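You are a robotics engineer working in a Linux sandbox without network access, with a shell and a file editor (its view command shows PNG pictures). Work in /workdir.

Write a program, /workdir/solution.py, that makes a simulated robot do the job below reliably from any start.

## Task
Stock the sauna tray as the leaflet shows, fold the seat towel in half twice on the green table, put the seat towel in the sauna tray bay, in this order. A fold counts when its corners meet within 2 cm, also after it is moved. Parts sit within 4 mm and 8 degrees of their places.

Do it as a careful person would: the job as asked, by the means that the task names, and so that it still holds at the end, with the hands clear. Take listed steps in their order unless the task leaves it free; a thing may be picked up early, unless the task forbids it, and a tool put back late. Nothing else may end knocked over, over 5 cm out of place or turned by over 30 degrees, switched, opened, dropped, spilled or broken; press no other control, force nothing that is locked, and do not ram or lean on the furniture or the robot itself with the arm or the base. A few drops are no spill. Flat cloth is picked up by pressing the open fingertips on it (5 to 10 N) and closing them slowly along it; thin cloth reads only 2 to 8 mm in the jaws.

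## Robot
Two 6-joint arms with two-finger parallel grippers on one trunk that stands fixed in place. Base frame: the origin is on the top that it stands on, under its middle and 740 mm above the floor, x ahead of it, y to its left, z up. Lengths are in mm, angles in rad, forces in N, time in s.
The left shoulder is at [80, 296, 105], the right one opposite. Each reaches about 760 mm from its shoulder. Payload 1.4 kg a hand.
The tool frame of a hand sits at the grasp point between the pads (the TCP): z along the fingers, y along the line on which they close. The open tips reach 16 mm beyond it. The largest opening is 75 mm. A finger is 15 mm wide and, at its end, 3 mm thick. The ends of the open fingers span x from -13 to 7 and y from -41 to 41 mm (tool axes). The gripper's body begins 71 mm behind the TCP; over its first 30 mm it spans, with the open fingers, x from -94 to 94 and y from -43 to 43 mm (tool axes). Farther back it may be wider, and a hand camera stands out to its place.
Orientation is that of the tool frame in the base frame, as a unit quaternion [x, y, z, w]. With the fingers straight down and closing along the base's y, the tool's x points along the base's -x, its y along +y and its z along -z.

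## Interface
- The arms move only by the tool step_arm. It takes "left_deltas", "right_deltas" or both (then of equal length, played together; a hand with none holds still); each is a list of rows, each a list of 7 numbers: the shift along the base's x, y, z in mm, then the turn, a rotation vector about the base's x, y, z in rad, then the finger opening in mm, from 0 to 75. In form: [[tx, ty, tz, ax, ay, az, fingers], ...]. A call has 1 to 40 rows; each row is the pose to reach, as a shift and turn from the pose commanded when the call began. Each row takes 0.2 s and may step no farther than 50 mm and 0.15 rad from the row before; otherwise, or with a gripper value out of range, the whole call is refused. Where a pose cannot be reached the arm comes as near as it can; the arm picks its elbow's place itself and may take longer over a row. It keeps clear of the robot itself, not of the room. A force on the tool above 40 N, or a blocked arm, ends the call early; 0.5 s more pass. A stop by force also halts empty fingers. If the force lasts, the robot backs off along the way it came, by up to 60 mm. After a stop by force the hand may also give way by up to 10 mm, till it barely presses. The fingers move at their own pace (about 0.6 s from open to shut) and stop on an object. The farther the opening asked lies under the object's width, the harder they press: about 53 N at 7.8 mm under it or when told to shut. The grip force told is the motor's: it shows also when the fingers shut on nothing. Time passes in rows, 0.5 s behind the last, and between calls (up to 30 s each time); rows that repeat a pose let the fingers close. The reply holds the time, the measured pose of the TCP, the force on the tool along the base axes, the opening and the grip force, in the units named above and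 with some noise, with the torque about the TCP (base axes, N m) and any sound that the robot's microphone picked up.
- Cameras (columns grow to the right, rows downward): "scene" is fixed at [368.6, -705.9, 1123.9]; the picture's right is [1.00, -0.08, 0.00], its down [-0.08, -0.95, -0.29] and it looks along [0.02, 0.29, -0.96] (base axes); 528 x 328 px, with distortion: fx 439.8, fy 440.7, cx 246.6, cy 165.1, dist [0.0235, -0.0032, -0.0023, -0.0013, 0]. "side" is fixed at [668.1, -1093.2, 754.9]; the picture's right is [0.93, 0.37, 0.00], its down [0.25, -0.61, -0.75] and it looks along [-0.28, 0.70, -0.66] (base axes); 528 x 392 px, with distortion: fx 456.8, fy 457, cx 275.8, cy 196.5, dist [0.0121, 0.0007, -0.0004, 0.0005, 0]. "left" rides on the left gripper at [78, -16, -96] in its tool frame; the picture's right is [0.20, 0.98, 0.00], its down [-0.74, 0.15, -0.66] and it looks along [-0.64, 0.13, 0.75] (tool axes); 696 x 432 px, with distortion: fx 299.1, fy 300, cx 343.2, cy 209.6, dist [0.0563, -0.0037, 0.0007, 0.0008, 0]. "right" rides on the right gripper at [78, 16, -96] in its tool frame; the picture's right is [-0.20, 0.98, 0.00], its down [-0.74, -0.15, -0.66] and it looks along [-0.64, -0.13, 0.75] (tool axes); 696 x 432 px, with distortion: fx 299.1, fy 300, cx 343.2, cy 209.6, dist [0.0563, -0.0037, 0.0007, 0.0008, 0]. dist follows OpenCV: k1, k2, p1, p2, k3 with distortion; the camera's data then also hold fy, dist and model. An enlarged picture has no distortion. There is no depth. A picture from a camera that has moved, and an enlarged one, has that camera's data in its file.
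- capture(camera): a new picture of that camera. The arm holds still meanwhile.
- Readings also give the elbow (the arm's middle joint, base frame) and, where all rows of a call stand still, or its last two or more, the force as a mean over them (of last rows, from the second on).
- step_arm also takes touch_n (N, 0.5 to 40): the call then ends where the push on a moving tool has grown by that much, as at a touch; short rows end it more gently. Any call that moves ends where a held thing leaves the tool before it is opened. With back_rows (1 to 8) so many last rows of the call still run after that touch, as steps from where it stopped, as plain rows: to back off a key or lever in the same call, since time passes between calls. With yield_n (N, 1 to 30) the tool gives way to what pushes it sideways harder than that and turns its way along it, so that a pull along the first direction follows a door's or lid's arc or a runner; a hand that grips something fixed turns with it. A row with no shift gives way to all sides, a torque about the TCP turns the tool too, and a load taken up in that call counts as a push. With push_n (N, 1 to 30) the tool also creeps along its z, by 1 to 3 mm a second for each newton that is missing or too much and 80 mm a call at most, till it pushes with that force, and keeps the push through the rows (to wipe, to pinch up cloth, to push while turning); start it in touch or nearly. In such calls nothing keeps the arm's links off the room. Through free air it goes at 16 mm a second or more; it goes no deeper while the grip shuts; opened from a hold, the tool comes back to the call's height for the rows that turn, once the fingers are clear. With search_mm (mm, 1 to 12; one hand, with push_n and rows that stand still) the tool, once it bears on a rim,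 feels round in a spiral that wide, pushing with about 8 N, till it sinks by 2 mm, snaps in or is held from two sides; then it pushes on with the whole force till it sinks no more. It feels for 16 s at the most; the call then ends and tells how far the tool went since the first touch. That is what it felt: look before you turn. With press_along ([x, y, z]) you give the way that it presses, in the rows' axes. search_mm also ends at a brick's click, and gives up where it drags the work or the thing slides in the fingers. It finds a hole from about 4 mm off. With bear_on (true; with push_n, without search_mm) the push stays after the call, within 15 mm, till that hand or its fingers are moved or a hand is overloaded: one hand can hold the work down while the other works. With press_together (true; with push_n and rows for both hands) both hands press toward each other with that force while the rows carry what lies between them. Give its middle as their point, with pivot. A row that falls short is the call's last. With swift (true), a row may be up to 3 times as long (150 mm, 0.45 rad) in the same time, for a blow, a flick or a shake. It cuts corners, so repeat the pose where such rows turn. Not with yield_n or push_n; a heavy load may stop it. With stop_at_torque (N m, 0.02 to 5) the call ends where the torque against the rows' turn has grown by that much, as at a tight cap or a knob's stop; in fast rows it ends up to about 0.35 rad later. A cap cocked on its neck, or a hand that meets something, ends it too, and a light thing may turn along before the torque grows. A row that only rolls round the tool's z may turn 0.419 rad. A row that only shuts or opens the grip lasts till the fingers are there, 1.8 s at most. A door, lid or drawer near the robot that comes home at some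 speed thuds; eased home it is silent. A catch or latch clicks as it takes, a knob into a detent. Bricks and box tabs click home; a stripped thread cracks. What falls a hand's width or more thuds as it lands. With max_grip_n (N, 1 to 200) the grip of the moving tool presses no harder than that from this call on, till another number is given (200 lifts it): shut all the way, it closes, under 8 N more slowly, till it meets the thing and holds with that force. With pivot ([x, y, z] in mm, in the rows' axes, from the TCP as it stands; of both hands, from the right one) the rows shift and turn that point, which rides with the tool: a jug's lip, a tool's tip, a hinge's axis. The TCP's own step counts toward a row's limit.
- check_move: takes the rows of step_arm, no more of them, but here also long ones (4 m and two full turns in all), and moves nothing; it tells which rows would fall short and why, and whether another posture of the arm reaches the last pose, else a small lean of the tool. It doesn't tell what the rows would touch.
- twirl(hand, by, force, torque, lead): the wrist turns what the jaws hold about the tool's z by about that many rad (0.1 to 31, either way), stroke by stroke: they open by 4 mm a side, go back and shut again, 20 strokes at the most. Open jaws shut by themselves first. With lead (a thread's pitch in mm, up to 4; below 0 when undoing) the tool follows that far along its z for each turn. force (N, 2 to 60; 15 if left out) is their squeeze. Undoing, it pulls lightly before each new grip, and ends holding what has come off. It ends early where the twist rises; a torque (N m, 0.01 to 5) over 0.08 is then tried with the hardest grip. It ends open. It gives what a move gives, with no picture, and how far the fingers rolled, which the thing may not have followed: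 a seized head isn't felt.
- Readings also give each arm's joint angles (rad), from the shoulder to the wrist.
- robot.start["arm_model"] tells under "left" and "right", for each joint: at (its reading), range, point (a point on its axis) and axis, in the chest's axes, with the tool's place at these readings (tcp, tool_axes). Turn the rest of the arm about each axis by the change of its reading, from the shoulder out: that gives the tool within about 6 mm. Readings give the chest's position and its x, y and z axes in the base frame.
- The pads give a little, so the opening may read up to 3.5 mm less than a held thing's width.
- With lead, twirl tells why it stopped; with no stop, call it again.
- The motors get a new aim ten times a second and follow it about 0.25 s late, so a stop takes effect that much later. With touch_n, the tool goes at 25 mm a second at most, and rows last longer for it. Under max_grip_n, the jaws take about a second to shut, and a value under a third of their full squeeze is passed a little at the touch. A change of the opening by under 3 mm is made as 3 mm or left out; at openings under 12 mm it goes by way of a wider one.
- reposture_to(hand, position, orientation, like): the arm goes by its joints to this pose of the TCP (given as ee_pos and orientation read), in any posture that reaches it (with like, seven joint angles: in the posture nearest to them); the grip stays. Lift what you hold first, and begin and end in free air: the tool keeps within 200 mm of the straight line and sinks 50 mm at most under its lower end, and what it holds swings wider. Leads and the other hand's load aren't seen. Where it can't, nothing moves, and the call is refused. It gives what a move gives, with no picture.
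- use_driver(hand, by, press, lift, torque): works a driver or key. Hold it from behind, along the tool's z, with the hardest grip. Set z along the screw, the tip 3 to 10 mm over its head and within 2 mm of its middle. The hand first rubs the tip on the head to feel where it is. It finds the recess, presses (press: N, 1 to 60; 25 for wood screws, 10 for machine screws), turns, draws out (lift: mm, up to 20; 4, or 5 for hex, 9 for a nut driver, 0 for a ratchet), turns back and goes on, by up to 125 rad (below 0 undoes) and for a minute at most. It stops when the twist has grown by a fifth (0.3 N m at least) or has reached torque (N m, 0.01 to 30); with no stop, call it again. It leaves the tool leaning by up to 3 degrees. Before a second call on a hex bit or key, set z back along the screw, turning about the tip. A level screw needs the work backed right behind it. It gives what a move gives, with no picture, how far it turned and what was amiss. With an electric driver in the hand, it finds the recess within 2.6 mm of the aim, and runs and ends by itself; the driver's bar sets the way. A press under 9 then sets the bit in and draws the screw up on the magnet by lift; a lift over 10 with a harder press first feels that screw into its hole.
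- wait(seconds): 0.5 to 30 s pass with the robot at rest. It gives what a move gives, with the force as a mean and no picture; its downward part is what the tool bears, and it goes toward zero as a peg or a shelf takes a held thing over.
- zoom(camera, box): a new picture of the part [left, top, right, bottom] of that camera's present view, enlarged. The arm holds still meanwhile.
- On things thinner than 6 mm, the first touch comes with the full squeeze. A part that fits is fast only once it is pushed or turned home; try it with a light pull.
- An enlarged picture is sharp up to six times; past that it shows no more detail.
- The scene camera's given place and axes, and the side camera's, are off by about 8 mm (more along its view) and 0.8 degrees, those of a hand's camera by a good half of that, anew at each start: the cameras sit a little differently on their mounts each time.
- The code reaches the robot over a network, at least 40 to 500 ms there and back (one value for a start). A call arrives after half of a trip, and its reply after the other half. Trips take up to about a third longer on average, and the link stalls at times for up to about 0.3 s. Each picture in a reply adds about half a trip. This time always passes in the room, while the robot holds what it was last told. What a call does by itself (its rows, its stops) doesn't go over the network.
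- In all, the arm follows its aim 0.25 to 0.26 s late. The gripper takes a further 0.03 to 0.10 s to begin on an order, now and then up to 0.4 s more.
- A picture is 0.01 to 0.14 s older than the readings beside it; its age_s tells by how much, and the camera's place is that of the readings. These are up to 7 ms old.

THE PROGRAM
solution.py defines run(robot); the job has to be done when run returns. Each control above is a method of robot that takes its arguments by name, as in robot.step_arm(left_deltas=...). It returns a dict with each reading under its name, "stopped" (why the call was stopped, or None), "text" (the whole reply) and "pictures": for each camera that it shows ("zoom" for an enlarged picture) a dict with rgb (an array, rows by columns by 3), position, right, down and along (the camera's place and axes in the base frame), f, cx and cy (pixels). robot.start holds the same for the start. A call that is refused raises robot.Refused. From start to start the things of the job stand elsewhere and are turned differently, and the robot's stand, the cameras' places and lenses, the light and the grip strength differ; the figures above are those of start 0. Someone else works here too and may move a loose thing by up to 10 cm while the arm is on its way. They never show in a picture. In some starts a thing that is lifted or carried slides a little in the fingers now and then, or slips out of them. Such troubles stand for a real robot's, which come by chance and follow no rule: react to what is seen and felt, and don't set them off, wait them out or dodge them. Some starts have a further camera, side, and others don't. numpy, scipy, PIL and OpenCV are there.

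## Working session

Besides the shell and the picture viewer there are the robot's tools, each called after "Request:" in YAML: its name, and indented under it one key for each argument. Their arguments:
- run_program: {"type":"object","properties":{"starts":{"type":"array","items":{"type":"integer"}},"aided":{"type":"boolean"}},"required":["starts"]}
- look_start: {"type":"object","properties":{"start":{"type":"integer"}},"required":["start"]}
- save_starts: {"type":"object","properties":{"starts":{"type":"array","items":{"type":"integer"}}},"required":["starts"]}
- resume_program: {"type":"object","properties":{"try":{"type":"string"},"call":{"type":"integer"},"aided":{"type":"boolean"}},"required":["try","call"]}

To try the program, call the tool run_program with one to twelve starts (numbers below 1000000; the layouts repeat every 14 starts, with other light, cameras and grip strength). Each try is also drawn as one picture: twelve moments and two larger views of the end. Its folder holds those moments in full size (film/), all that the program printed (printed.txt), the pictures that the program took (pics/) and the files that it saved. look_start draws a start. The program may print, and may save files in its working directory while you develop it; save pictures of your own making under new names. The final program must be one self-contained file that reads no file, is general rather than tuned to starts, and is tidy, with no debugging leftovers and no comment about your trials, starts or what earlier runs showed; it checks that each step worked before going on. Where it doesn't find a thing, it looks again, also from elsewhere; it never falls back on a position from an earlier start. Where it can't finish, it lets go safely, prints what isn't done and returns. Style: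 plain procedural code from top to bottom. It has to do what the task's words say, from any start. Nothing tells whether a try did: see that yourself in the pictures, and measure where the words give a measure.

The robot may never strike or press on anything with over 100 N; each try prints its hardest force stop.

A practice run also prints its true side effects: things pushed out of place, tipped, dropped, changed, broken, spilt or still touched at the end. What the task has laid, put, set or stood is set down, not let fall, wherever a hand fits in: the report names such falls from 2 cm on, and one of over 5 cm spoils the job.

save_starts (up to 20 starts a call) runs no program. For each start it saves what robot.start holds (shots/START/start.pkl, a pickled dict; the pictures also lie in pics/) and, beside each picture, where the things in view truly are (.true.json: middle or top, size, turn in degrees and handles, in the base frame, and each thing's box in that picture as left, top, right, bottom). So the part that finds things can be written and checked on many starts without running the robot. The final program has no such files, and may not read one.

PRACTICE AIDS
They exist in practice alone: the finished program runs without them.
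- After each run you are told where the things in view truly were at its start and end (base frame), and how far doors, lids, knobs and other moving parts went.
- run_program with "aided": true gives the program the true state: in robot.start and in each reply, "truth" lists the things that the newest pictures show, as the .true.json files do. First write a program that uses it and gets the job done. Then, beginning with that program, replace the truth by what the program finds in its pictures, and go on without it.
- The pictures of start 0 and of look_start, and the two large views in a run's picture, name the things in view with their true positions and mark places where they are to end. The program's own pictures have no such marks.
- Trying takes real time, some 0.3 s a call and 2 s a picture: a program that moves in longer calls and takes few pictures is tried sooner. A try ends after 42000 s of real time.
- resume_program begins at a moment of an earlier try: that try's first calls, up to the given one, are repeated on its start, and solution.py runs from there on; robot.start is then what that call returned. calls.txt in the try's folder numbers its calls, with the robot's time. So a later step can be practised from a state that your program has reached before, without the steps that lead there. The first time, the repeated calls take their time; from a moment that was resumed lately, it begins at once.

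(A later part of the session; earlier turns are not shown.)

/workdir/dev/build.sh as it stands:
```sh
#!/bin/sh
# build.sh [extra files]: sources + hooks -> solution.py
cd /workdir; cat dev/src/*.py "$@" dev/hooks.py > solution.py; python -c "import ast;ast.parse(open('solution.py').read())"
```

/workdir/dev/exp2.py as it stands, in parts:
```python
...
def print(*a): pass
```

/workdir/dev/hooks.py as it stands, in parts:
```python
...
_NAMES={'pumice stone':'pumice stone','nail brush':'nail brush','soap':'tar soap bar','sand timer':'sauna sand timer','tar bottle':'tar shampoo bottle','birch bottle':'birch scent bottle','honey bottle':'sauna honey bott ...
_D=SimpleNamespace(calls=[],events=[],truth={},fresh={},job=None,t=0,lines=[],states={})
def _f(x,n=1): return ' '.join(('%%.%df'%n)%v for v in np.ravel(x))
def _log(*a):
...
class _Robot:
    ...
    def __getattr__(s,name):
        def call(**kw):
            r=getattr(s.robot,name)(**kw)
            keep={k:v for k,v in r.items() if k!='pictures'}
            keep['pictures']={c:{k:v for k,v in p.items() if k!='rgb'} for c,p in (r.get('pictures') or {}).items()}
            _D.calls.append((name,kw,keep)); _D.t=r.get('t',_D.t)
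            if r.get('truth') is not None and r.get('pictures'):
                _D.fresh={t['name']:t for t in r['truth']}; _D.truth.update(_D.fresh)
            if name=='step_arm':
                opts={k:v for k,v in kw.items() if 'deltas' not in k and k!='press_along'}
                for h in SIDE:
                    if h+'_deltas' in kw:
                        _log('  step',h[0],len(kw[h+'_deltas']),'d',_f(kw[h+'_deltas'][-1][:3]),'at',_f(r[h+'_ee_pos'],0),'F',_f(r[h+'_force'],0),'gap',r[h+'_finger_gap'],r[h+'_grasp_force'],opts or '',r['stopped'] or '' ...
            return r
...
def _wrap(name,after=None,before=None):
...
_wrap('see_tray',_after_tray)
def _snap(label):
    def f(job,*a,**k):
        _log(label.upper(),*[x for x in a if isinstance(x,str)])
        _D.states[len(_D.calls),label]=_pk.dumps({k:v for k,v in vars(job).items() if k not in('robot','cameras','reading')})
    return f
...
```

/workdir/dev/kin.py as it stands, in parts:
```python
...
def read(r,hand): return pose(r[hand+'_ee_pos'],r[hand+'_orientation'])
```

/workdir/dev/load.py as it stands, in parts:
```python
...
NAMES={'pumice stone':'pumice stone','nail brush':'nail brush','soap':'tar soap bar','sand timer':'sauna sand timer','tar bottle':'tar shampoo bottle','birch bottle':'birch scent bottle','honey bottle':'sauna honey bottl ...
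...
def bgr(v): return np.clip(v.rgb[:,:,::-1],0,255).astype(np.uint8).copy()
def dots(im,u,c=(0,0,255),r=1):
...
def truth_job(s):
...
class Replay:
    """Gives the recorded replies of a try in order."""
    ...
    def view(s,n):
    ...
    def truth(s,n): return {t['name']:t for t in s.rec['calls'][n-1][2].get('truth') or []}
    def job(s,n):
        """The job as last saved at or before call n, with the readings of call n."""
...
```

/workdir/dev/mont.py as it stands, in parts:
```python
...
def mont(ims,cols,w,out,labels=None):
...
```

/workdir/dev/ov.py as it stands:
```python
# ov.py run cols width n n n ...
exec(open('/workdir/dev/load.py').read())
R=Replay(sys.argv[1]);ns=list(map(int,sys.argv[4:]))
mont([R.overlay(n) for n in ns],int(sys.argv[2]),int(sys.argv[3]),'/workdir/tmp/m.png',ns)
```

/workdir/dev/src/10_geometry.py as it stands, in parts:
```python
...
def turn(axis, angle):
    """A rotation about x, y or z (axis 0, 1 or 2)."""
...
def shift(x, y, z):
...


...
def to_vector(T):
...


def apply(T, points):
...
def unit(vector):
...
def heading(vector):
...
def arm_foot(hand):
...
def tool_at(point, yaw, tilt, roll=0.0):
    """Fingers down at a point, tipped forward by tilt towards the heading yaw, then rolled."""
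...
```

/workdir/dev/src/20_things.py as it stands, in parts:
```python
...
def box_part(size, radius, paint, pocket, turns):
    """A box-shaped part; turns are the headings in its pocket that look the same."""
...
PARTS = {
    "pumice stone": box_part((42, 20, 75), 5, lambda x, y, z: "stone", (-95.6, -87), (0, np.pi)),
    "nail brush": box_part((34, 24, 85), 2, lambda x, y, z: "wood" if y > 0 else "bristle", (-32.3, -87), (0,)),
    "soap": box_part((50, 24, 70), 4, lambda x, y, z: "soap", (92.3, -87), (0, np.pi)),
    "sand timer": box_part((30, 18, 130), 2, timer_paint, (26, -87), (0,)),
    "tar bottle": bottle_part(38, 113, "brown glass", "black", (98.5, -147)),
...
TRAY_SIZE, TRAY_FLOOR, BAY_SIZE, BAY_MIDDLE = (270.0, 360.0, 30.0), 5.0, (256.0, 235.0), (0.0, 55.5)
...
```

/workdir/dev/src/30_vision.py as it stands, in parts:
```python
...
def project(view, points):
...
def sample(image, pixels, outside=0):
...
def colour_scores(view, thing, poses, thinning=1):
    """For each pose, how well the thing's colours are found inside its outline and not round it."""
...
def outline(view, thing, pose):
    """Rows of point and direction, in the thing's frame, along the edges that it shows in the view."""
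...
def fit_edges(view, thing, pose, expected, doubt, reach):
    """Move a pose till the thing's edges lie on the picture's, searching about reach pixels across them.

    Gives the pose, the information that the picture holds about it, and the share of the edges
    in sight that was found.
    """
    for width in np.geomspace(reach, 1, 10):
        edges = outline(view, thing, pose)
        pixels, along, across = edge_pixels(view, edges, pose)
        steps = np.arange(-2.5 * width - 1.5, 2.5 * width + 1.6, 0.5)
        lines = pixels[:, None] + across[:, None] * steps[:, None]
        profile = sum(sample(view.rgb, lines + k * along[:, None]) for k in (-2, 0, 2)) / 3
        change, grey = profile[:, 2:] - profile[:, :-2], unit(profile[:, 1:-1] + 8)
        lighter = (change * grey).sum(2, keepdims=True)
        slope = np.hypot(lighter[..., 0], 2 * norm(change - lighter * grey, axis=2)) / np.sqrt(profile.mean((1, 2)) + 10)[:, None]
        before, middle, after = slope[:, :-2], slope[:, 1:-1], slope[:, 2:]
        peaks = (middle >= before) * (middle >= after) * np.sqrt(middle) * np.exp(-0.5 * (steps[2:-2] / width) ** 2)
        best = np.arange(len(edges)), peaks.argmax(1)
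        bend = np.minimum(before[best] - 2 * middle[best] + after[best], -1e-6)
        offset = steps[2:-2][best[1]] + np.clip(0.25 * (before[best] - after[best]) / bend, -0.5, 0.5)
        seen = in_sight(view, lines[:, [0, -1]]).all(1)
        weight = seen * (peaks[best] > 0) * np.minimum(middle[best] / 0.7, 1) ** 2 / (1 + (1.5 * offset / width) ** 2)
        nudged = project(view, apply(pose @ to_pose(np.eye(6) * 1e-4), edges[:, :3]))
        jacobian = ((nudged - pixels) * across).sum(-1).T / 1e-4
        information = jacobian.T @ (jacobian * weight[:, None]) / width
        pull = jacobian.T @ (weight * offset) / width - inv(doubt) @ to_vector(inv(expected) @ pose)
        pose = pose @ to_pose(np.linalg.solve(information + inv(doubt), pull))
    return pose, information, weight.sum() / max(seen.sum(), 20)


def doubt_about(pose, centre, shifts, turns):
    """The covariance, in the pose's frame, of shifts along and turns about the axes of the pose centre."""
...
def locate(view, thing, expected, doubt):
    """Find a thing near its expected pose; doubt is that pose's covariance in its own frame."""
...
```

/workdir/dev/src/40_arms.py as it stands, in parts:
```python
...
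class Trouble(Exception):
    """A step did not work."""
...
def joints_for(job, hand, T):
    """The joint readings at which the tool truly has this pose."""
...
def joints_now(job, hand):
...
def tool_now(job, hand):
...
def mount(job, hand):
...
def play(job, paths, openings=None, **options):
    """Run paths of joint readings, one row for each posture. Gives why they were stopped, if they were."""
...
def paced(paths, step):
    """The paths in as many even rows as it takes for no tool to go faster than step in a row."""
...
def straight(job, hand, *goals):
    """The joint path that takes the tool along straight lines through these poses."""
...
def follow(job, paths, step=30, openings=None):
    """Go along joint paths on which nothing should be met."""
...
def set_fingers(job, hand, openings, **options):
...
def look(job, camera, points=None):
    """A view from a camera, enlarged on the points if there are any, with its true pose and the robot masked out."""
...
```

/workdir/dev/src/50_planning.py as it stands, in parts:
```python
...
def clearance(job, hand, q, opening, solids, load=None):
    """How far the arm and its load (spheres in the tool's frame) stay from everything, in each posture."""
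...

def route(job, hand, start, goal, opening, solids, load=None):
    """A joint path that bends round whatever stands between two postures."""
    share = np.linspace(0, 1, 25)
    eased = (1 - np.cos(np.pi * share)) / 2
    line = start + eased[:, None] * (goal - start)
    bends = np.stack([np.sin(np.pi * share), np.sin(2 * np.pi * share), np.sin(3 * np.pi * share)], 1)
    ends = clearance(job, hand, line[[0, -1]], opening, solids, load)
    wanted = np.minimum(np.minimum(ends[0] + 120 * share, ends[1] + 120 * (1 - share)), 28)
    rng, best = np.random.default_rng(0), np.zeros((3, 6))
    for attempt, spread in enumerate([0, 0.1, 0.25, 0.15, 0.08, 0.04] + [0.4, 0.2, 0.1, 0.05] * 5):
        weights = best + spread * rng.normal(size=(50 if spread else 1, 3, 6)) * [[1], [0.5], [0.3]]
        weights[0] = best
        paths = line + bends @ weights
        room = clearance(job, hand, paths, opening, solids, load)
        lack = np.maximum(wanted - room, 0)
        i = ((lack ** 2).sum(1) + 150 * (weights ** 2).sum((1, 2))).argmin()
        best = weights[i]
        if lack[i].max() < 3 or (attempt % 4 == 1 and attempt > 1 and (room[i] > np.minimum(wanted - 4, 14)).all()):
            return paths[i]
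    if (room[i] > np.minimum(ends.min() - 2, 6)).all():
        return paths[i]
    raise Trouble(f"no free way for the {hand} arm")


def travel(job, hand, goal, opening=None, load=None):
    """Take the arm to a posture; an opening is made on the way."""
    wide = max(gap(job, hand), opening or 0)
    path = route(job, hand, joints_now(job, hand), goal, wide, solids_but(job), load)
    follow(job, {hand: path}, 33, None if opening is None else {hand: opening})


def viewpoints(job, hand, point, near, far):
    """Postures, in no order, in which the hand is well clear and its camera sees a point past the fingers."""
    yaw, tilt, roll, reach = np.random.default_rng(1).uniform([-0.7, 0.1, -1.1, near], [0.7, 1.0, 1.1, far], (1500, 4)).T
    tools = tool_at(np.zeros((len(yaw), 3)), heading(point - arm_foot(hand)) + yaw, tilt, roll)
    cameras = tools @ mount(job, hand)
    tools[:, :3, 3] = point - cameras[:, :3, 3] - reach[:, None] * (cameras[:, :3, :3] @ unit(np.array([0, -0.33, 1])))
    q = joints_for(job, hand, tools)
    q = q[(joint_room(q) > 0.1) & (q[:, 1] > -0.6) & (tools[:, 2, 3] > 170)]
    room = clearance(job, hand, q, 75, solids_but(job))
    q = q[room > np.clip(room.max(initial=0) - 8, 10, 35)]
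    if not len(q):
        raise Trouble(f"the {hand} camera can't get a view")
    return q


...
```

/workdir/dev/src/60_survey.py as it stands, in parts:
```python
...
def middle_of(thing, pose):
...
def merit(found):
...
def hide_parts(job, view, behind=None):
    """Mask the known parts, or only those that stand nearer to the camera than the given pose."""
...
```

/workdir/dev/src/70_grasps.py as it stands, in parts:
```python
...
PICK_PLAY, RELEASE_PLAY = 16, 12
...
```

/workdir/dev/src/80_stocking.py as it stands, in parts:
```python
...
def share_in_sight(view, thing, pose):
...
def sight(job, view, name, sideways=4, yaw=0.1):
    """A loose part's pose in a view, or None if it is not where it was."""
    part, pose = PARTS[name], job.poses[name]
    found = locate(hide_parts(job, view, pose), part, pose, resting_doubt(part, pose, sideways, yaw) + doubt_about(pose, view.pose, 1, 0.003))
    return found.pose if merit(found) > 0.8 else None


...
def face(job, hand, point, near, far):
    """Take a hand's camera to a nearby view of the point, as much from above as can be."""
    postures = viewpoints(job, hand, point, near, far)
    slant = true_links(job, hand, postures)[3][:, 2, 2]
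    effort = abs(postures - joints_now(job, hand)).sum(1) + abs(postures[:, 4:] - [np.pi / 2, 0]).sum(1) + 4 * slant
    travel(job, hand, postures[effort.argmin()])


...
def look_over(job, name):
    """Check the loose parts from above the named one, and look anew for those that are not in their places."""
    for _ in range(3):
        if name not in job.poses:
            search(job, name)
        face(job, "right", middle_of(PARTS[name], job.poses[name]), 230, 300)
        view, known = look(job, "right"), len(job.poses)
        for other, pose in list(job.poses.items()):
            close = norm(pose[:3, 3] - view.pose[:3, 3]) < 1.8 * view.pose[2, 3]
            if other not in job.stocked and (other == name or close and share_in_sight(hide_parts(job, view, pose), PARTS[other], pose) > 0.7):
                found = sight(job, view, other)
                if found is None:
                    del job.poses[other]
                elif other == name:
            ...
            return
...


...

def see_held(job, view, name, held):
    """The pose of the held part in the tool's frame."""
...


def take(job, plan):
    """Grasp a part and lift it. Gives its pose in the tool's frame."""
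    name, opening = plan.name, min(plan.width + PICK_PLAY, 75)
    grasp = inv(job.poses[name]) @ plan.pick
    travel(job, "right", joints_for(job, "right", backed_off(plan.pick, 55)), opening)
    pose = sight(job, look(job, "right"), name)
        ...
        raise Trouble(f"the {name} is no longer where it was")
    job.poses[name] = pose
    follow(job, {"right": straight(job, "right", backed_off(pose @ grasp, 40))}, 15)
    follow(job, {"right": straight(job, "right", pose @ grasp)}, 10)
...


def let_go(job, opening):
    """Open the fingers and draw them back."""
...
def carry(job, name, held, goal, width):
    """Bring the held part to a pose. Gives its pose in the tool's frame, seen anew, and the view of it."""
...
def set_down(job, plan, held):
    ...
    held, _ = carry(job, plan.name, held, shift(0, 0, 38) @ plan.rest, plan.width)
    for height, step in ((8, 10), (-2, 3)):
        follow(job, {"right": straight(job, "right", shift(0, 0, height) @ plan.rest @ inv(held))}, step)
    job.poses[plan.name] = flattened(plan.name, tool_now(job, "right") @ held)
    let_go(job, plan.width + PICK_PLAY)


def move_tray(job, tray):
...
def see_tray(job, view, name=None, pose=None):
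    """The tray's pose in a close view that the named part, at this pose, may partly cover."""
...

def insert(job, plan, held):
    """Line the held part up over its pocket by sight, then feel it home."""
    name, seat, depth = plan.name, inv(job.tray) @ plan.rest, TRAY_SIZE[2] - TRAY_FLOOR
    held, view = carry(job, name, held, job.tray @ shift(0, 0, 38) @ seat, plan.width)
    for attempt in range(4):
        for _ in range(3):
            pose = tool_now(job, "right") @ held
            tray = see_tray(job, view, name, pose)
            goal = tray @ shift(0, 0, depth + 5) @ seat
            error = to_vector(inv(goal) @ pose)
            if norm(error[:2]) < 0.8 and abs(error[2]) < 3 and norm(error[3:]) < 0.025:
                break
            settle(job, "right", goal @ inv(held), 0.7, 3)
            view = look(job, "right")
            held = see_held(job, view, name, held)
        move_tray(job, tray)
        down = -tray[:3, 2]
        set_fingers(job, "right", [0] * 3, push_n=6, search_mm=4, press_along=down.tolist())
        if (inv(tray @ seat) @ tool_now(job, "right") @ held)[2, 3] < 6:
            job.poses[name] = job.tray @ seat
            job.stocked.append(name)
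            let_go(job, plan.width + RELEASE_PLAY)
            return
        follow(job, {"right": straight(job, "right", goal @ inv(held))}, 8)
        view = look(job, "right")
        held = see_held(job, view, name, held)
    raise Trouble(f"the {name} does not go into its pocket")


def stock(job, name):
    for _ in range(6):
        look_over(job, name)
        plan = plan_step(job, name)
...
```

View /workdir/runs/011_start4/film.png

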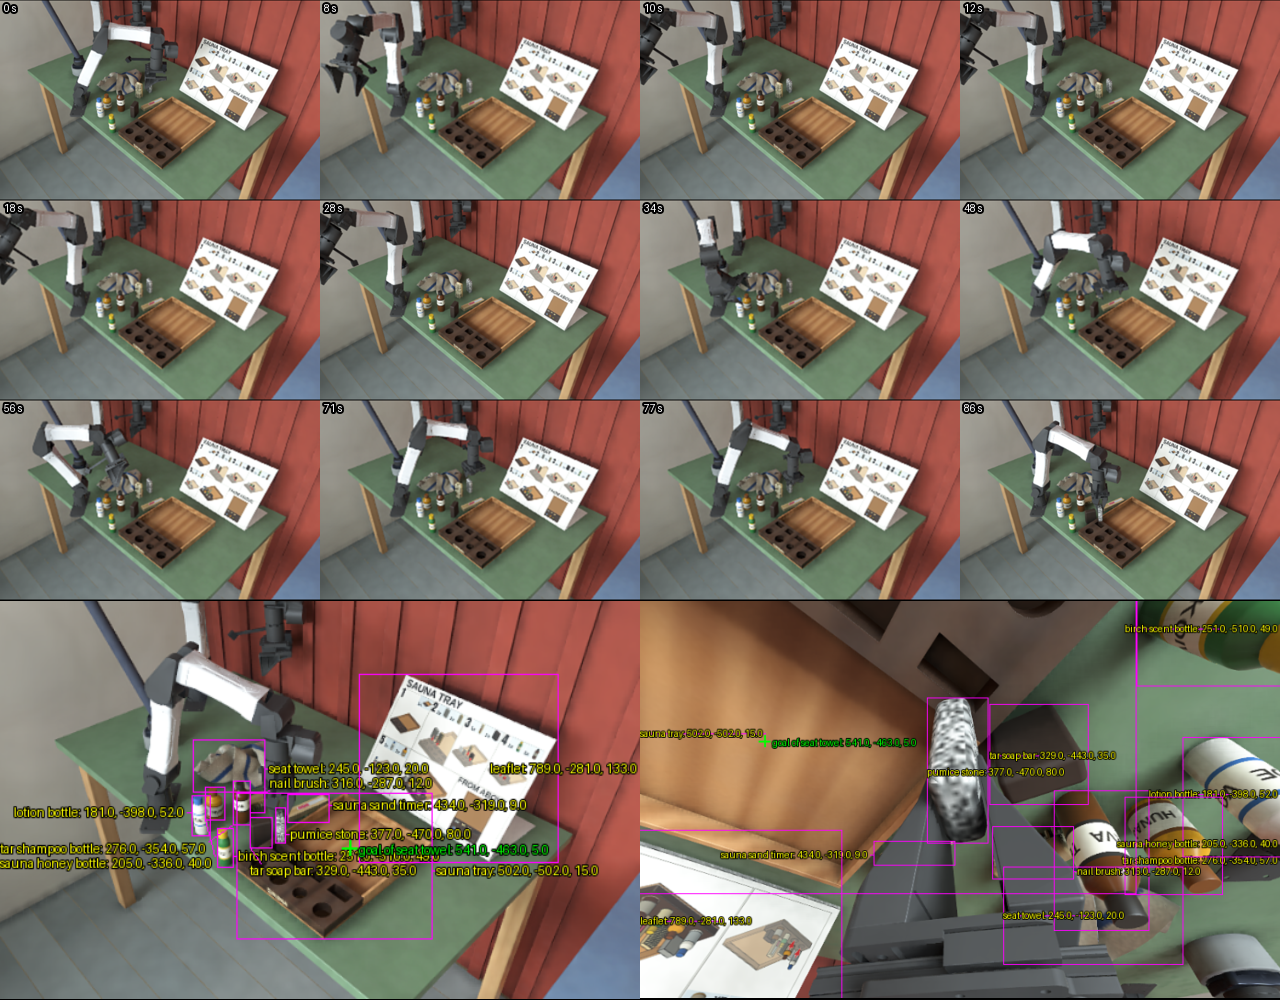

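```bash
cd /workdir && python dev/ov.py 011_start0 3 560 54 60 63 67 81 $(sed -n '/STOCK nail/,$p' runs/011_start0/log.txt | grep "right nail" | awk '{print $4}' | sed -n '2,5p');  sed -n '/STOCK nail/,$p' runs/011_start0/log.txt | cut -c1-170 | grep -v "bottle\|timer"; python - <<'EOF'
exec(open('/workdir/dev/load.py').read())
R=Replay('011_start0')
print(R.rec['calls'][75][2]['text'][:900]); print(R.rec['calls'][81][2]['text'][:700])
EOF
```

```text
84 t123 STOCK nail brush
84 t123 LOOK_OVER nail brush
85 t125   step r 7 d -113.1 159.7 50.5 at 251 -342 180 F -0 0 1 gap 32.4 0.1  
86 t125   locate 86 right soap col 0.67 share 0.88 moved 2.7 1.4 -1.3 | 0.5 -0.1 -0.3 err 1.3 -0.2 -1.7
86 t125   locate 86 right nail brush col 0.35 share 0.85 moved -2.3 1.6 0.0 | 0.2 0.1 0.1 err 1.2 -1.4 -0.5
86 t125 PLAN nail brush pocket 15 t12 h69 w24
86 t125 TAKE
87 t128   step r 9 d 15.2 -20.6 -56.8 at 266 -363 124 F -0 0 0 gap 40.4 0.0  
88 t128   locate 88 right nail brush col 0.37 share 0.53 moved -0.0 0.5 -2.2 | 0.6 -0.1 -2.9 err 1.1 -1.3 -2.7
89 t130   step r 2 d 3.0 0.4 -17.6 at 270 -362 106 F -0 0 -0 gap 40.4 0.0  
90 t132   step r 5 d 7.3 1.6 -39.6 at 276 -361 66 F -0 -1 1 gap 40.4 0.0  
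91 t132   step r 1 d 2.0 0.9 0.9 at 278 -360 67 F -2 0 -1 gap 40.4 0.2  
92 t134   step r 3 d 0.0 0.0 0.0 at 278 -360 67 F 1 0 0 gap 23.4 25.5 {'max_grip_n': 30} 
93 t136   step r 4 d -0.3 0.1 38.0 at 280 -360 104 F -0 -0 -1 gap 23.4 25.7  
94 t136   locate 94 right nail brush col 0.37 share 0.70 moved 0.6 -0.8 1.5 | -0.2 -0.7 -0.1 err 1.5 -0.2 -1.6
94 t136 INSERT
95 t141   step r 20 d 41.3 -203.9 356.7 at 319 -562 460 F -1 0 -3 gap 23.4 25.8  
96 t145   step r 15 d 97.6 14.1 -348.6 at 417 -553 114 F -1 1 -1 gap 23.4 25.8  
97 t145   locate 97 right nail brush col 0.44 share 0.77 moved -0.4 0.5 0.6 | 0.0 -0.5 0.3 err 2.5 0.4 0.3
97 t145  tray 1.8 0.9 0.2 foot 3.5 -5.9 15.4 tilt -0.6 -0.7 0.4
98 t146   step r 1 d 1.9 5.4 -10.5 at 417 -546 101 F 2 -2 1 gap 23.4 26.1  
99 t147   step r 1 d 1.8 -1.2 2.4 at 419 -546 104 F -1 0 -1 gap 23.4 25.7  
100 t148   step r 1 d -1.4 -1.0 -1.2 at 419 -547 104 F -1 2 -0 gap 23.4 25.6  
101 t148   locate 101 right nail brush col 0.39 share 0.81 moved 0.0 -0.1 0.2 | -0.2 -0.3 0.1 err 2.4 0.2 1.0
101 t148  tray 2.3 0.8 0.0 foot 0.9 0.3 6.1 tilt 0.1 -0.4 -0.1
102 t149   step r 1 d -0.4 0.1 -1.2 at 419 -547 103 F 1 -1 0 gap 23.4 26.2  
103 t150   step r 1 d 0.5 -0.5 -0.7 at 419 -546 103 F -1 2 -1 gap 23.4 25.5  
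104 t151   step r 1 d 0.2 -1.0 0.2 at 420 -548 103 F -2 1 -1 gap 23.4 26.2  
105 t151   locate 105 right nail brush col 0.41 share 0.82 moved -0.5 0.1 0.7 | 0.3 0.4 -0.2 err 2.1 -0.8 1.5
105 t151  tray 1.6 -0.2 0.2 foot 1.4 1.5 5.5 tilt 0.5 0.4 -0.1
106 t152   step r 1 d -2.0 0.7 -0.5 at 418 -546 100 F 2 -1 1 gap 23.4 25.6  
107 t153   step r 1 d 0.5 -1.4 1.9 at 419 -547 102 F 0 -1 0 gap 23.4 25.5  
108 t154   step r 1 d -0.8 -0.6 0.5 at 418 -548 102 F -1 -1 -1 gap 23.4 26.0  
109 t154   locate 109 right nail brush col 0.40 share 0.80 moved -0.1 0.1 0.0 | 0.2 0.2 -0.1 err 1.7 -0.0 2.6
110 t173   step r 3 d 0.0 0.0 0.0 at 417 -544 74 F 0 -0 3 gap 23.2 31.6 {'push_n': 6, 'search_mm': 4} stopped in row 3 (right hand): it sank and bears again, or is held f
110 t173 LET_GO
111 t174   step r 2 d 0.0 0.0 0.0 at 417 -544 74 F 1 -1 0 gap 36.2 0.1  
112 t176   step r 5 d -9.3 9.7 53.4 at 408 -533 125 F 1 -2 0 gap 36.2 0.1  
112 t176 STOCK soap
112 t176 LOOK_OVER soap
112 t176 CRASH <run_path>.Trouble: the right camera can't get a view < 725, in viewpoints < 1208, in face < 1231, in look_over < 1362, in stock < 1385, in run < 1448, in 
112 t176 END cpu 19 ['pumice stone', 'nail brush']
t: 96.7
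left_ee_pos: [300.1, 242.1, 131.8]
left_orientation: [0.002, 1.0, -0.003, 0.0]
left_force: [-0.5, 0.4, -0.2]
left_mean force: [-0.16, 0.1, -0.15]
left_torque: [0.03, -0.02, 0.05]
left_finger_gap: 75.0
left_grasp_force: 0.0
left_joint angles: [0.199, 0.066, 0.0, 1.731, 1.344, 1.566, 0.194]
left_elbow: [97.1, 293.0, 367.8]
right_ee_pos: [374.9, -503.9, 79.8]
right_orientation: [0.366, 0.931, -0.015, -0.003]
right_force: [1.6, -1.0, 4.0]
right_mean force: [-1.04, 2.8, 3.94]
right_torque: [-0.02, -0.1, 0.01]
right_finger_gap: 19.4
right_grasp_force: 26.0
right_joint angles: [-0.581, 0.588, 0.0, 1.239, 1.314, 1.6, 0.168]
right_elbow: [199.0, -391.1, 325.1]
right joints allow a turn about the tool's z of: [1.92, -2.269]
the right tool went since the first touch: [4.7, -3.2, -22.3]
chest position: [-0.1, 0.1, 105.0]
chest axes: [[1.0, 0.0, 0.0001], [0.0, 1.0, -0.0001], [-0.0001, 0.0001,
t: 119.6
left_ee_pos: [300.1, 242.1, 131.8]
left_orientation: [0.002, 1.0, -0.003, 0.0]
left_force: [-0.3, -0.4, -0.1]
left_mean force: [-0.15, 0.04, -0.04]
left_torque: [0.02, -0.02, -0.03]
left_finger_gap: 75.0
left_grasp_force: 0.0
left_joint angles: [0.199, 0.066, 0.0, 1.731, 1.344, 1.566, 0.194]
left_elbow: [97.1, 293.0, 367.8]
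right_ee_pos: [370.4, -502.6, 77.6]
right_orientation: [0.352, 0.934, -0.014, 0.055]
right_force: [-0.6, 0.3, 5.2]
right_mean force: [0.88, 0.69, 5.67]
right_torque: [0.07, 0.03, -0.04]
right_finger_gap: 19.4
right_grasp_force: 26.1
right_joint angles: [-0.592, 0.452, 0.0, 1.442, 1.133, 1.573, 0.129]
right_elbow: [172.1, -376.2, 341.9]
right joints allow a turn a
```

View /workdir/tmp/m.png

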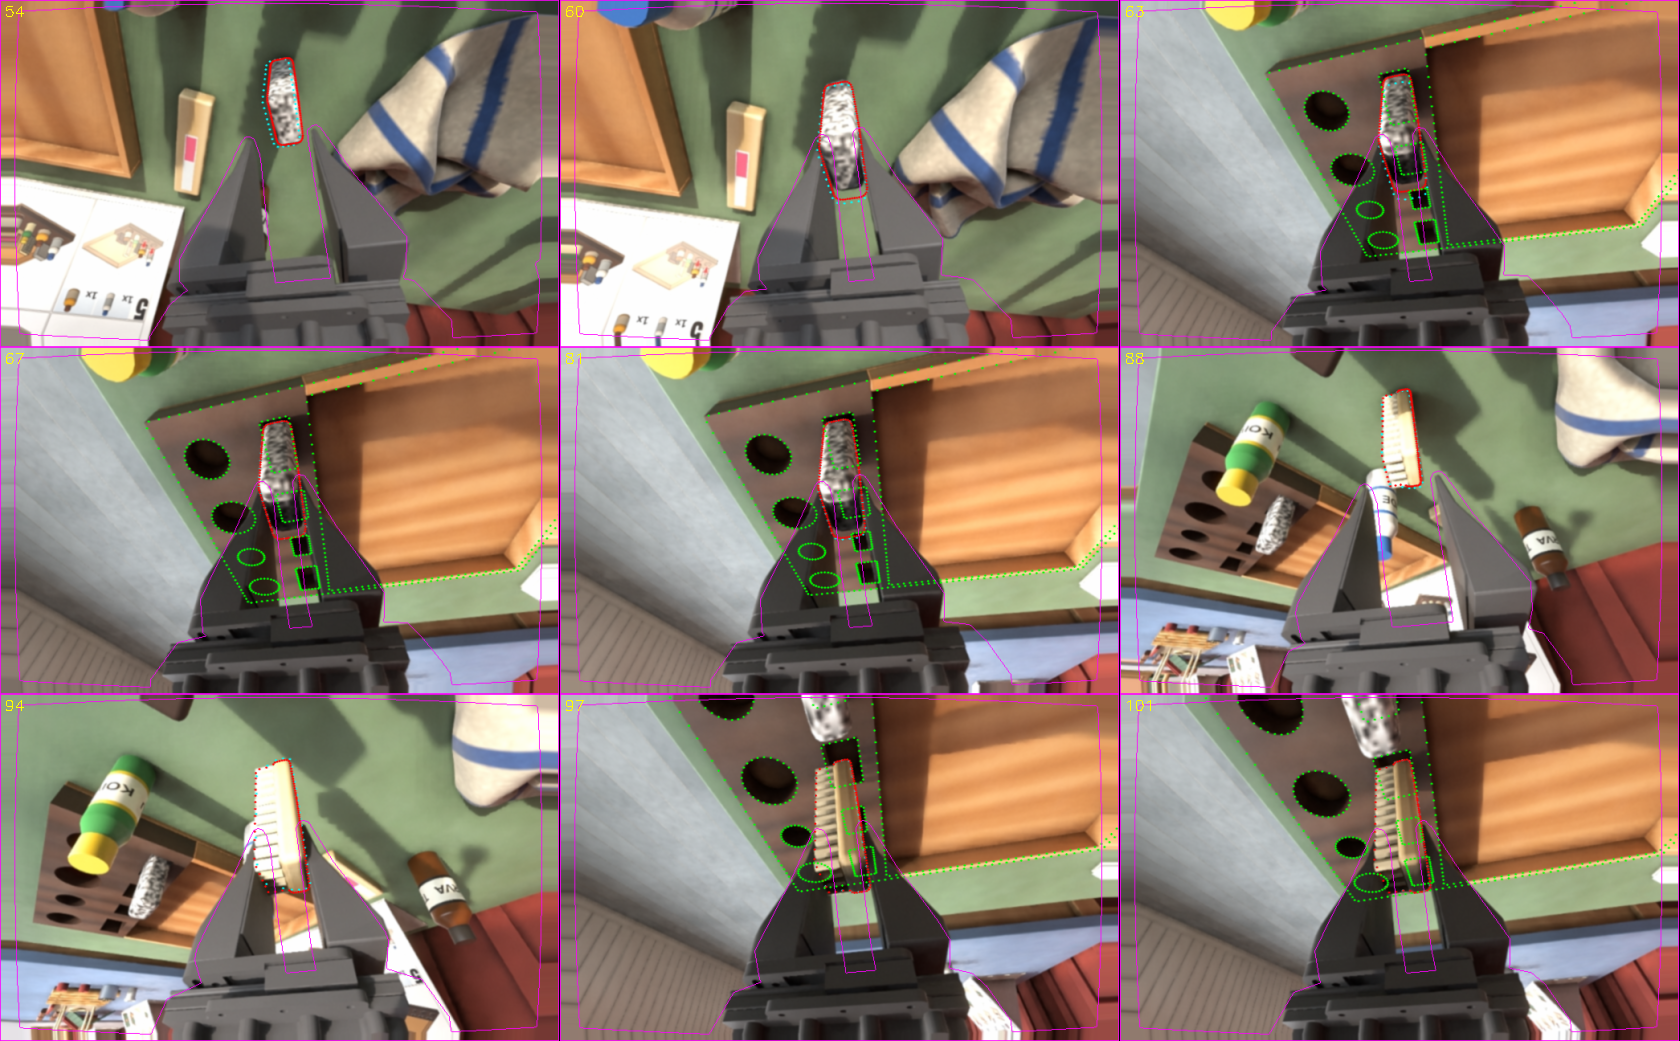

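```bash
cd /workdir && python - <<'EOF'
p='dev/src/30_vision.py';s=open(p).read()
s=s.replace('''        information = jacobian.T @ (jacobian * weight[:, None]) / width
        pull = jacobian.T @ (weight * offset) / width - inv(doubt) @ to_vector(inv(expected) @ pose)''','''        trust = (1 if thing.edges is not None else 0.25 / (1 + (0.5 * view.scale) ** 2)) / width
        information = trust * jacobian.T @ (jacobian * weight[:, None])
        pull = trust * jacobian.T @ (weight * offset) - inv(doubt) @ to_vector(inv(expected) @ pose)''')
open(p,'w').write(s)
EOF
cat > dev/t18.py <<'EOF'
exec(open('/workdir/dev/load.py').read())
ims=[]
for run,ns in (('011_start0',(51,54,60,63,81)),('011_start4',(49,51,57,60))):
    R=Replay(run)
    for n in ns:
        v=R.view(n);t=R.truth(n)['pumice stone'];e=[e for e in R.rec['events'] if e[0]=='locate' and e[1]==n and e[2]=='pumice stone'][0]
        out=[]
        for rad in (5,7,9):
            th=box_part((42,20,75),rad,lambda x,y,z:'stone',(0,0),(0,np.pi))
            pose=e[3];tool=v.pose@inv(R.job(n).arms['right'].mount)
            r=locate(v,th,pose,doubt_about(pose,tool,(8,2,8),(0.012,0.15,0.012)))
            out.append('%s c%.2f s%.2f'%((middle_of(th,r.pose)-t['centre']).round(),r.colour,r.share))
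        print(n,*out,sep=' | ')
        im=bgr(v);P=project(v,apply(r.pose,outline(v,th,r.pose)[:,:3]));c=P.mean(0).astype(int)
        im=cv2.resize(im,None,fx=3,fy=3,interpolation=cv2.INTER_CUBIC);dots(im,P*3+1);c=np.maximum(c*3,[150,270])
        ims.append(im[c[1]-270:c[1]+270,c[0]-150:c[0]+150])
mont(ims,9,190,'tmp/m.png')
EOF
python dev/t18.py
```

```text
51 | [ 2. -2. -4.] c0.70 s0.75 | [ 2. -1. -1.] c0.69 s0.59 | [ 2. -5. -3.] c0.66 s0.54
54 | [ 1.  2. -7.] c0.83 s0.59 | [ 1.  2. -7.] c0.84 s0.52 | [ 1.  1. -3.] c0.80 s0.52
60 | [-0.  0. -0.] c0.57 s0.58 | [-1. -1.  1.] c0.57 s0.59 | [-1. -1. -0.] c0.61 s0.57
63 | [  1.  -0. -15.] c0.71 s0.49 | [  0.   1. -13.] c0.70 s0.56 | [ -0.   2. -11.] c0.64 s0.50
81 | [ -3.  -1. -11.] c0.67 s0.39 | [ -2.  -1. -11.] c0.66 s0.42 | [-3.  0. -9.] c0.61 s0.37
49 | [ 4. -2. -3.] c0.70 s0.64 | [ 3. -2.  0.] c0.67 s0.63 | [ 2. -3.  1.] c0.64 s0.53
51 | [ 2. -7. -3.] c0.58 s0.66 | [ 2. -5.  1.] c0.52 s0.67 | [ 1. -4.  1.] c0.58 s0.53
57 | [ 1. -4. -1.] c0.27 s0.82 | [ 0. -3.  2.] c0.26 s0.58 | [ 1. -3.  3.] c0.26 s0.60
60 | [ 0. -5. -8.] c0.68 s0.69 | [-0. -5. -6.] c0.70 s0.65 | [-0. -5. -5.] c0.65 s0.71
```

View /workdir/tmp/m.png

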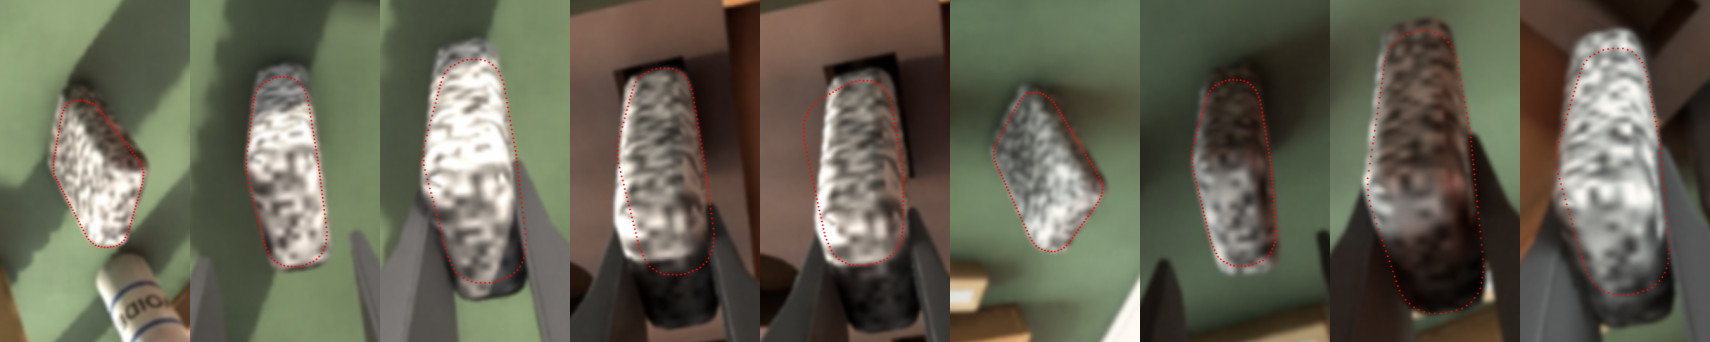

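```bash
cd /workdir && python - <<'EOF'
p='dev/src/30_vision.py';s=open(p).read()
s=s.replace('''profile = sum(sample(view.rgb, lines + k * along[:, None]) for k in (-2, 0, 2)) / 3''','''profile = np.mean([sample(view.rgb, lines + k * along[:, None]) for k in np.linspace(-length, length, 7)], 0)''')
s=s.replace('''    for width in np.geomspace(reach, 1, 10):''','''    length = 2 if thing.edges is not None else np.clip(3 * view.scale, 2, 7)
    for width in np.geomspace(reach, 1, 10):''')
open(p,'w').write(s)
EOF
cat > dev/t18.py <<'EOF'
exec(open('/workdir/dev/load.py').read())
ims=[]
for rad in (3,5):
 for run,name,ns in (('011_start0','pumice stone',(60,63,81)),('011_start4','pumice stone',(57,60)),('011_start0','nail brush',(94,97))):
    R=Replay(run)
    for n in ns:
        v=R.view(n);v.scale=2.3;t=R.truth(n)[NAMES[name]];e=[e for e in R.rec['events'] if e[0]=='locate' and e[1]==n and e[2]==name][0]
        out=[];th=box_part((42,20,75),rad,lambda x,y,z:'stone',(0,0),(0,np.pi)) if name[0]=='p' else PARTS[name]
        tool=v.pose@inv(R.job(n).arms['right'].mount)
        base=shift(0,0,t['centre'][2]-middle_of(th,e[3])[2])@e[3]
        for s in (-18,-12,-6,0,6,12,18):
            pose=shift(0,0,s)@base
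            p,_,sh=fit_edges(v,th,pose,pose,doubt_about(pose,tool,(3,1.2,3),(0.012,0.06,0.012))+1e-10*np.eye(6),6)
            out.append('%3.0f c%.2f s%.2f'%((middle_of(th,p)-t['centre'])[2],colour_scores(v,th,p[None])[0],sh))
        print(rad,n,*out,sep=' | ')
EOF
python dev/t18.py
```

```text
3 | 60 | -19 c0.66 s0.65 | -11 c0.71 s0.69 |  -4 c0.69 s0.72 |  -2 c0.68 s0.60 |   5 c0.62 s0.44 |  11 c0.63 s0.46 |  18 c0.56 s0.60
3 | 63 | -17 c0.64 s0.73 | -12 c0.58 s0.74 |  -3 c0.58 s0.75 |  -1 c0.57 s0.83 |   5 c0.56 s0.69 |  10 c0.54 s0.74 |  19 c0.45 s0.57
3 | 81 | -20 c0.55 s0.38 | -12 c0.54 s0.71 |  -4 c0.52 s0.69 |  -0 c0.47 s0.63 |   5 c0.51 s0.67 |  11 c0.54 s0.61 |  17 c0.48 s0.58
3 | 57 | -16 c0.32 s0.60 | -11 c0.31 s0.64 |  -4 c0.30 s0.78 |  -2 c0.30 s0.76 |   5 c0.28 s0.72 |  13 c0.24 s0.71 |  18 c0.22 s0.66
3 | 60 | -19 c0.73 s0.53 | -11 c0.79 s0.68 |  -4 c0.78 s0.72 |  -2 c0.77 s0.72 |   5 c0.74 s0.45 |  12 c0.61 s0.61 |  17 c0.54 s0.65
3 | 94 | -17 c0.27 s0.60 | -12 c0.32 s0.47 |  -5 c0.32 s0.63 |   1 c0.32 s0.74 |   4 c0.34 s0.65 |  13 c0.26 s0.59 |  18 c0.25 s0.50
3 | 97 | -19 c0.41 s0.58 | -11 c0.49 s0.62 |  -5 c0.46 s0.65 |  -0 c0.43 s0.73 |   5 c0.42 s0.73 |  12 c0.44 s0.59 |  19 c0.39 s0.61
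5 | 60 | -17 c0.63 s0.57 | -12 c0.70 s0.61 |  -7 c0.66 s0.69 |  -1 c0.64 s0.75 |   5 c0.66 s0.53 |  12 c0.62 s0.59 |  18 c0.56 s0.60
5 | 63 | -15 c0.59 s0.56 | -13 c0.59 s0.64 |  -4 c0.55 s0.68 |   0 c0.56 s0.81 |   7 c0.55 s0.73 |  11 c0.56 s0.70 |  20 c0.47 s0.47
5 | 81 | -19 c0.55 s0.47 | -12 c0.53 s0.65 |  -5 c0.51 s0.72 |   1 c0.48 s0.64 |   5 c0.53 s0.76 |   9 c0.48 s0.66 |  18 c0.47 s0.76
5 | 57 | -17 c0.31 s0.58 | -12 c0.30 s0.52 |  -2 c0.29 s0.67 |  -1 c0.29 s0.80 |   6 c0.27 s0.72 |  14 c0.26 s0.62 |  16 c0.26 s0.72
5 | 60 | -18 c0.75 s0.45 | -12 c0.77 s0.58 |  -8 c0.78 s0.63 |  -1 c0.75 s0.76 |   6 c0.68 s0.60 |  12 c0.62 s0.51 |  18 c0.46 s0.36
5 | 94 | -17 c0.27 s0.60 | -12 c0.32 s0.47 |  -5 c0.32 s0.63 |   1 c0.32 s0.74 |   4 c0.34 s0.65 |  13 c0.26 s0.59 |  18 c0.25 s0.50
5 | 97 | -19 c0.41 s0.58 | -11 c0.49 s0.62 |  -5 c0.46 s0.65 |  -0 c0.43 s0.73 |   5 c0.42 s0.73 |  12 c0.44 s0.59 |  19 c0.39 s0.61
```

```bash
cd /workdir && python - <<'EOF'
p='dev/src/80_stocking.py';s=open(p).read()
a=s.index("def see_held(");b=s.index("def take(")
s=s[:a]+'''def see_held(job, view, name, held, slides=(0, 6, 12, 18, 24)):
    """The held part's pose in the tool's frame; it may have slid down by about one of these lengths, or turned."""
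    part, tool, fits = PARTS[name], tool_now(job, "right"), []
    view.scale = view.lens[0, 0] / 130
    for slide in slides:
        pose = tool @ shift(*-slide * tool[2, :3] * [1, 0, 1]) @ held
        pose, _, share = fit_edges(view, part, pose, pose, doubt_about(pose, tool, (2, 1.2, 2), (0.012, 0.04, 0.012)), 6)
        colour = colour_scores(view, part, pose[None])[0]
        fits.append((share + 0.5 * colour - 0.04 * (slide > 0), share, colour, pose))
    _, share, colour, pose = max(fits, key=lambda fit: fit[0])
    if share < 0.6 or colour < 0.25:
        found = locate(view, part, tool @ held, doubt_about(tool @ held, tool, (8, 1.2, 8), (0.012, 0.25, 0.012)))
        pose = found.pose if merit(found) > share + colour + 0.1 else pose
    return inv(tool) @ pose


def lower(job, hand, *goals):
    """Go gently through these poses till the hand meets something. Tells whether it did."""
    return play(job, paced({hand: straight(job, hand, *goals)}, 3.5), touch_n=7) is not None


'''+s[b:]
s=s.replace('''    grasp = inv(job.poses[name]) @ plan.pick
''','''    grasp, job.poses[name] = plan.grasp, plan.pick @ inv(plan.grasp)
''')
s=s.replace('''    job.poses[name] = pose
    follow''','''    job.poses[name] = pose
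    follow''')
s=s.replace('''    return found.pose if merit(found) > 0.8 else None''','''    return found.pose if merit(found) > 0.8 else None''')
s=s.replace('''    for height, step in ((8, 10), (-2, 3)):
        follow(job, {"right": straight(job, "right", shift(0, 0, height) @ plan.rest @ inv(held))}, step)
''','''    lower(job, "right", *shift(0, 0, [25, -8]) @ plan.rest @ inv(held))
''')
a=s.index("def insert(");b=s.index("def stock(")
s=s[:a]+'''def insert(job, plan, held):
    """Line the held part up over its pocket by sight and lower it; where it meets the rim, feel for the way in."""
    name, seat, depth = plan.name, inv(job.tray) @ plan.rest, TRAY_SIZE[2] - TRAY_FLOOR
    held, view = carry(job, name, held, job.tray @ shift(0, 0, 38) @ seat, plan.width)
    for attempt in range(4):
        for height in (8, 4) if attempt == 0 else (3,):
            tray = see_tray(job, view, name, tool_now(job, "right") @ held)
            if lower(job, "right", tray @ shift(0, 0, depth + height) @ seat @ inv(held)):
                break
            view = look(job, "right")
            held = see_held(job, view, name, held, (0,))
        else:
            tray = see_tray(job, view, name, tool_now(job, "right") @ held)
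            move_tray(job, tray)
            if lower(job, "right", *tray @ shift(0, 0, [depth + 1, -6]) @ seat @ inv(held)) and attempt:
                if (inv(tray @ seat) @ tool_now(job, "right") @ held)[2, 3] > depth / 2:
                    set_fingers(job, "right", [0] * 3, push_n=6, search_mm=4, press_along=(-tray[:3, 2]).tolist())
        height = (inv(tray @ seat) @ tool_now(job, "right") @ held)[2, 3]
        if height < depth / 2:
            job.poses[name] = job.tray @ seat
            job.stocked.append(name)
            let_go(job, plan.width + RELEASE_PLAY)
            return
        if height > depth - 4:
            held = inv(tool_now(job, "right")) @ shift(0, 0, depth - height) @ tool_now(job, "right") @ held
        follow(job, {"right": straight(job, "right", tray @ shift(0, 0, depth + 9) @ seat @ inv(held))}, 8)
        view = look(job, "right")
        held = see_held(job, view, name, held, (0,))
    raise Trouble(f"the {name} does not go into its pocket")


'''+s[b:]
s=s.replace('''    effort = abs(postures - joints_now(job, hand)).sum(1) + abs(postures[:, 4:] - [np.pi / 2, 0]).sum(1) + 4 * slant''','''    effort = abs(postures - joints_now(job, hand)).sum(1) + abs(postures[:, 4:] - [np.pi / 2, 0]).sum(1) + 3 * slant''')
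open(p,'w').write(s)

p='dev/src/50_planning.py';s=open(p).read()
a=s.index("def route(");b=s.index("def travel(")
s=s[:a]+'''def route(job, hand, start, goal, opening, solids, load=None):
    """A joint path that bends round whatever stands between two postures."""
    share = np.linspace(0, 1, 25)
    eased = (1 - np.cos(np.pi * share)) / 2
    line = start + eased[:, None] * (goal - start)
    bends = np.stack([np.sin(np.pi * share), np.sin(2 * np.pi * share), np.sin(3 * np.pi * share)], 1)
    ends = clearance(job, hand, line[[0, -1]], opening, solids, load)
    if ends[1] < -3:
        raise Trouble(f"no room for the {hand} arm at its goal")
    wanted = np.minimum(np.minimum(ends[0] + 120 * share, ends[1] + 120 * (1 - share)), 28)
    rng, best = np.random.default_rng(0), np.zeros((3, 6))
    for attempt, spread in enumerate([0, 0.06, 0.12, 0.08, 0.04, 0.03] + [0.3, 0.15, 0.08, 0.04] * 5):
        weights = best * rng.uniform(0.7, 1, (50 if spread else 1, 1, 1))
        weights += spread * rng.normal(size=weights.shape) * [[1], [0.5], [0.3]]
        weights[0] = best
        paths = line + bends @ weights
        room = clearance(job, hand, paths, opening, solids, load)
        lack = np.maximum(wanted - room, 0)
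        i = ((lack ** 2).sum(1) + 300 * (weights ** 2).sum((1, 2))).argmin()
        best = weights[i]
        if (attempt == 0 and lack[i].max() < 3) or (attempt % 4 == 1 and attempt > 1 and (room[i] > np.minimum(wanted - 4, 16)).all()):
            return paths[i]
    if (room[i] > np.minimum(wanted - 4, 6)).all():
        return paths[i]
    raise Trouble(f"no free way for the {hand} arm")


'''+s[b:]
a=s.index("    yaw, tilt, roll, reach = np.random");b=s.index("    q = joints_for(job, hand, tools)")
s=s[:a]+'''    low, high = [-0.7, -0.6, -1.1, near, -0.3, -0.5], [0.7, 1.0, 1.1, far, 0.3, -0.2]
    yaw, tilt, roll, reach, column, row = np.random.default_rng(1).uniform(low, high, (2500, 6)).T
    tools = tool_at(np.zeros((len(yaw), 3)), heading(point - arm_foot(hand)) + yaw, tilt, roll)
    sight_line = reach[:, None] * unit(np.c_[column, row, np.ones(len(row))])
    tools[:, :3, 3] = point - apply(tools @ mount(job, hand), sight_line[:, None])[:, 0]
'''+s[b:]
s=s.replace("(tools[:, 2, 3] > 170)]","(tools[:, 2, 3] > 140)]")
open(p,'w').write(s)
p='dev/hooks.py';s=open(p).read()
s=s.replace("def _snap(label):",'''def _after_held(r,job,view,name,held,slides=None):
    pose=tool_now(job,'right')@r; t=_D.fresh.get(_NAMES[name]); d=to_vector(r@inv(held))
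    _D.events.append(('locate',view.call,name,tool_now(job,'right')@held,None,SimpleNamespace(pose=pose)))
    _log('  held',view.call,name,'moved',_f(d[:3]),'|',_f(np.degrees(d[3:])),'err',_f(middle_of(PARTS[name],pose)-t['centre']) if t else '')
_wrap('see_held',_after_held)
def _snap(label):''')
s=s.replace("r['stopped'] or '')","(r['stopped'] or '')[:90])")
open(p,'w').write(s)
EOF
dev/build.sh; python - <<'EOF'
exec(open('/workdir/dev/load.py').read())
for s in (0,1,6):
    job=truth_job(s)
    print([len(viewpoints(job,'right',middle_of(PARTS[n],job.poses[n]),230,300)) for n in job.poses], len(viewpoints(job,'right',apply(job.tray, np.array([[0, -50, 30]]))[0],280,420)))
EOF
```

```text
Traceback (most recent call last):
  File "<stdin>", line 4, in <module>
  File "/workdir/dev/src/50_planning.py", line 102, in viewpoints
    raise Trouble(f"the {hand} camera can't get a view")
Trouble: the right camera can't get a view
```

```bash
cd /workdir && python - <<'EOF'
p='dev/src/80_stocking.py';s=open(p).read()
s=s.replace('''    postures = viewpoints(job, hand, point, near, far)
''','''    outward = (point - arm_foot(hand)) * [1, 1, 0]
    postures = viewpoints(job, hand, point + unit(outward) * max(220 - norm(outward), 0), near, far)
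''')
s=s.replace("if other not in job.stocked and (other == name or close and share_in_sight(hide_parts(job, view, pose), PARTS[other], pose) > 0.7):","if other not in job.stocked and close and share_in_sight(hide_parts(job, view, pose), PARTS[other], pose) > 0.7:")
open(p,'w').write(s)
EOF
dev/build.sh; python - <<'EOF'
exec(open('/workdir/dev/load.py').read())
for s in (0,1,6):
    job=truth_job(s)
    print([len(viewpoints(job,'right',arm_foot('right')*[1,1,0]+r*turn(2,b)[:3,0]+[0,0,30],230,300)) for r in (200,220,300,400,500) for b in (-.8,0,.6)], len(viewpoints(job,'right',apply(job.tray, np.array([[0, -50, 30]]))[0],280,420)))
EOF
```

```text
[174, 174, 171, 289, 290, 283, 601, 611, 616, 589, 571, 631, 476, 455, 436] 622
[175, 175, 172, 291, 291, 284, 595, 616, 615, 634, 576, 637, 476, 400, 450] 648
[152, 146, 153, 269, 258, 265, 617, 552, 599, 651, 364, 645, 478, 431, 475] 619
```

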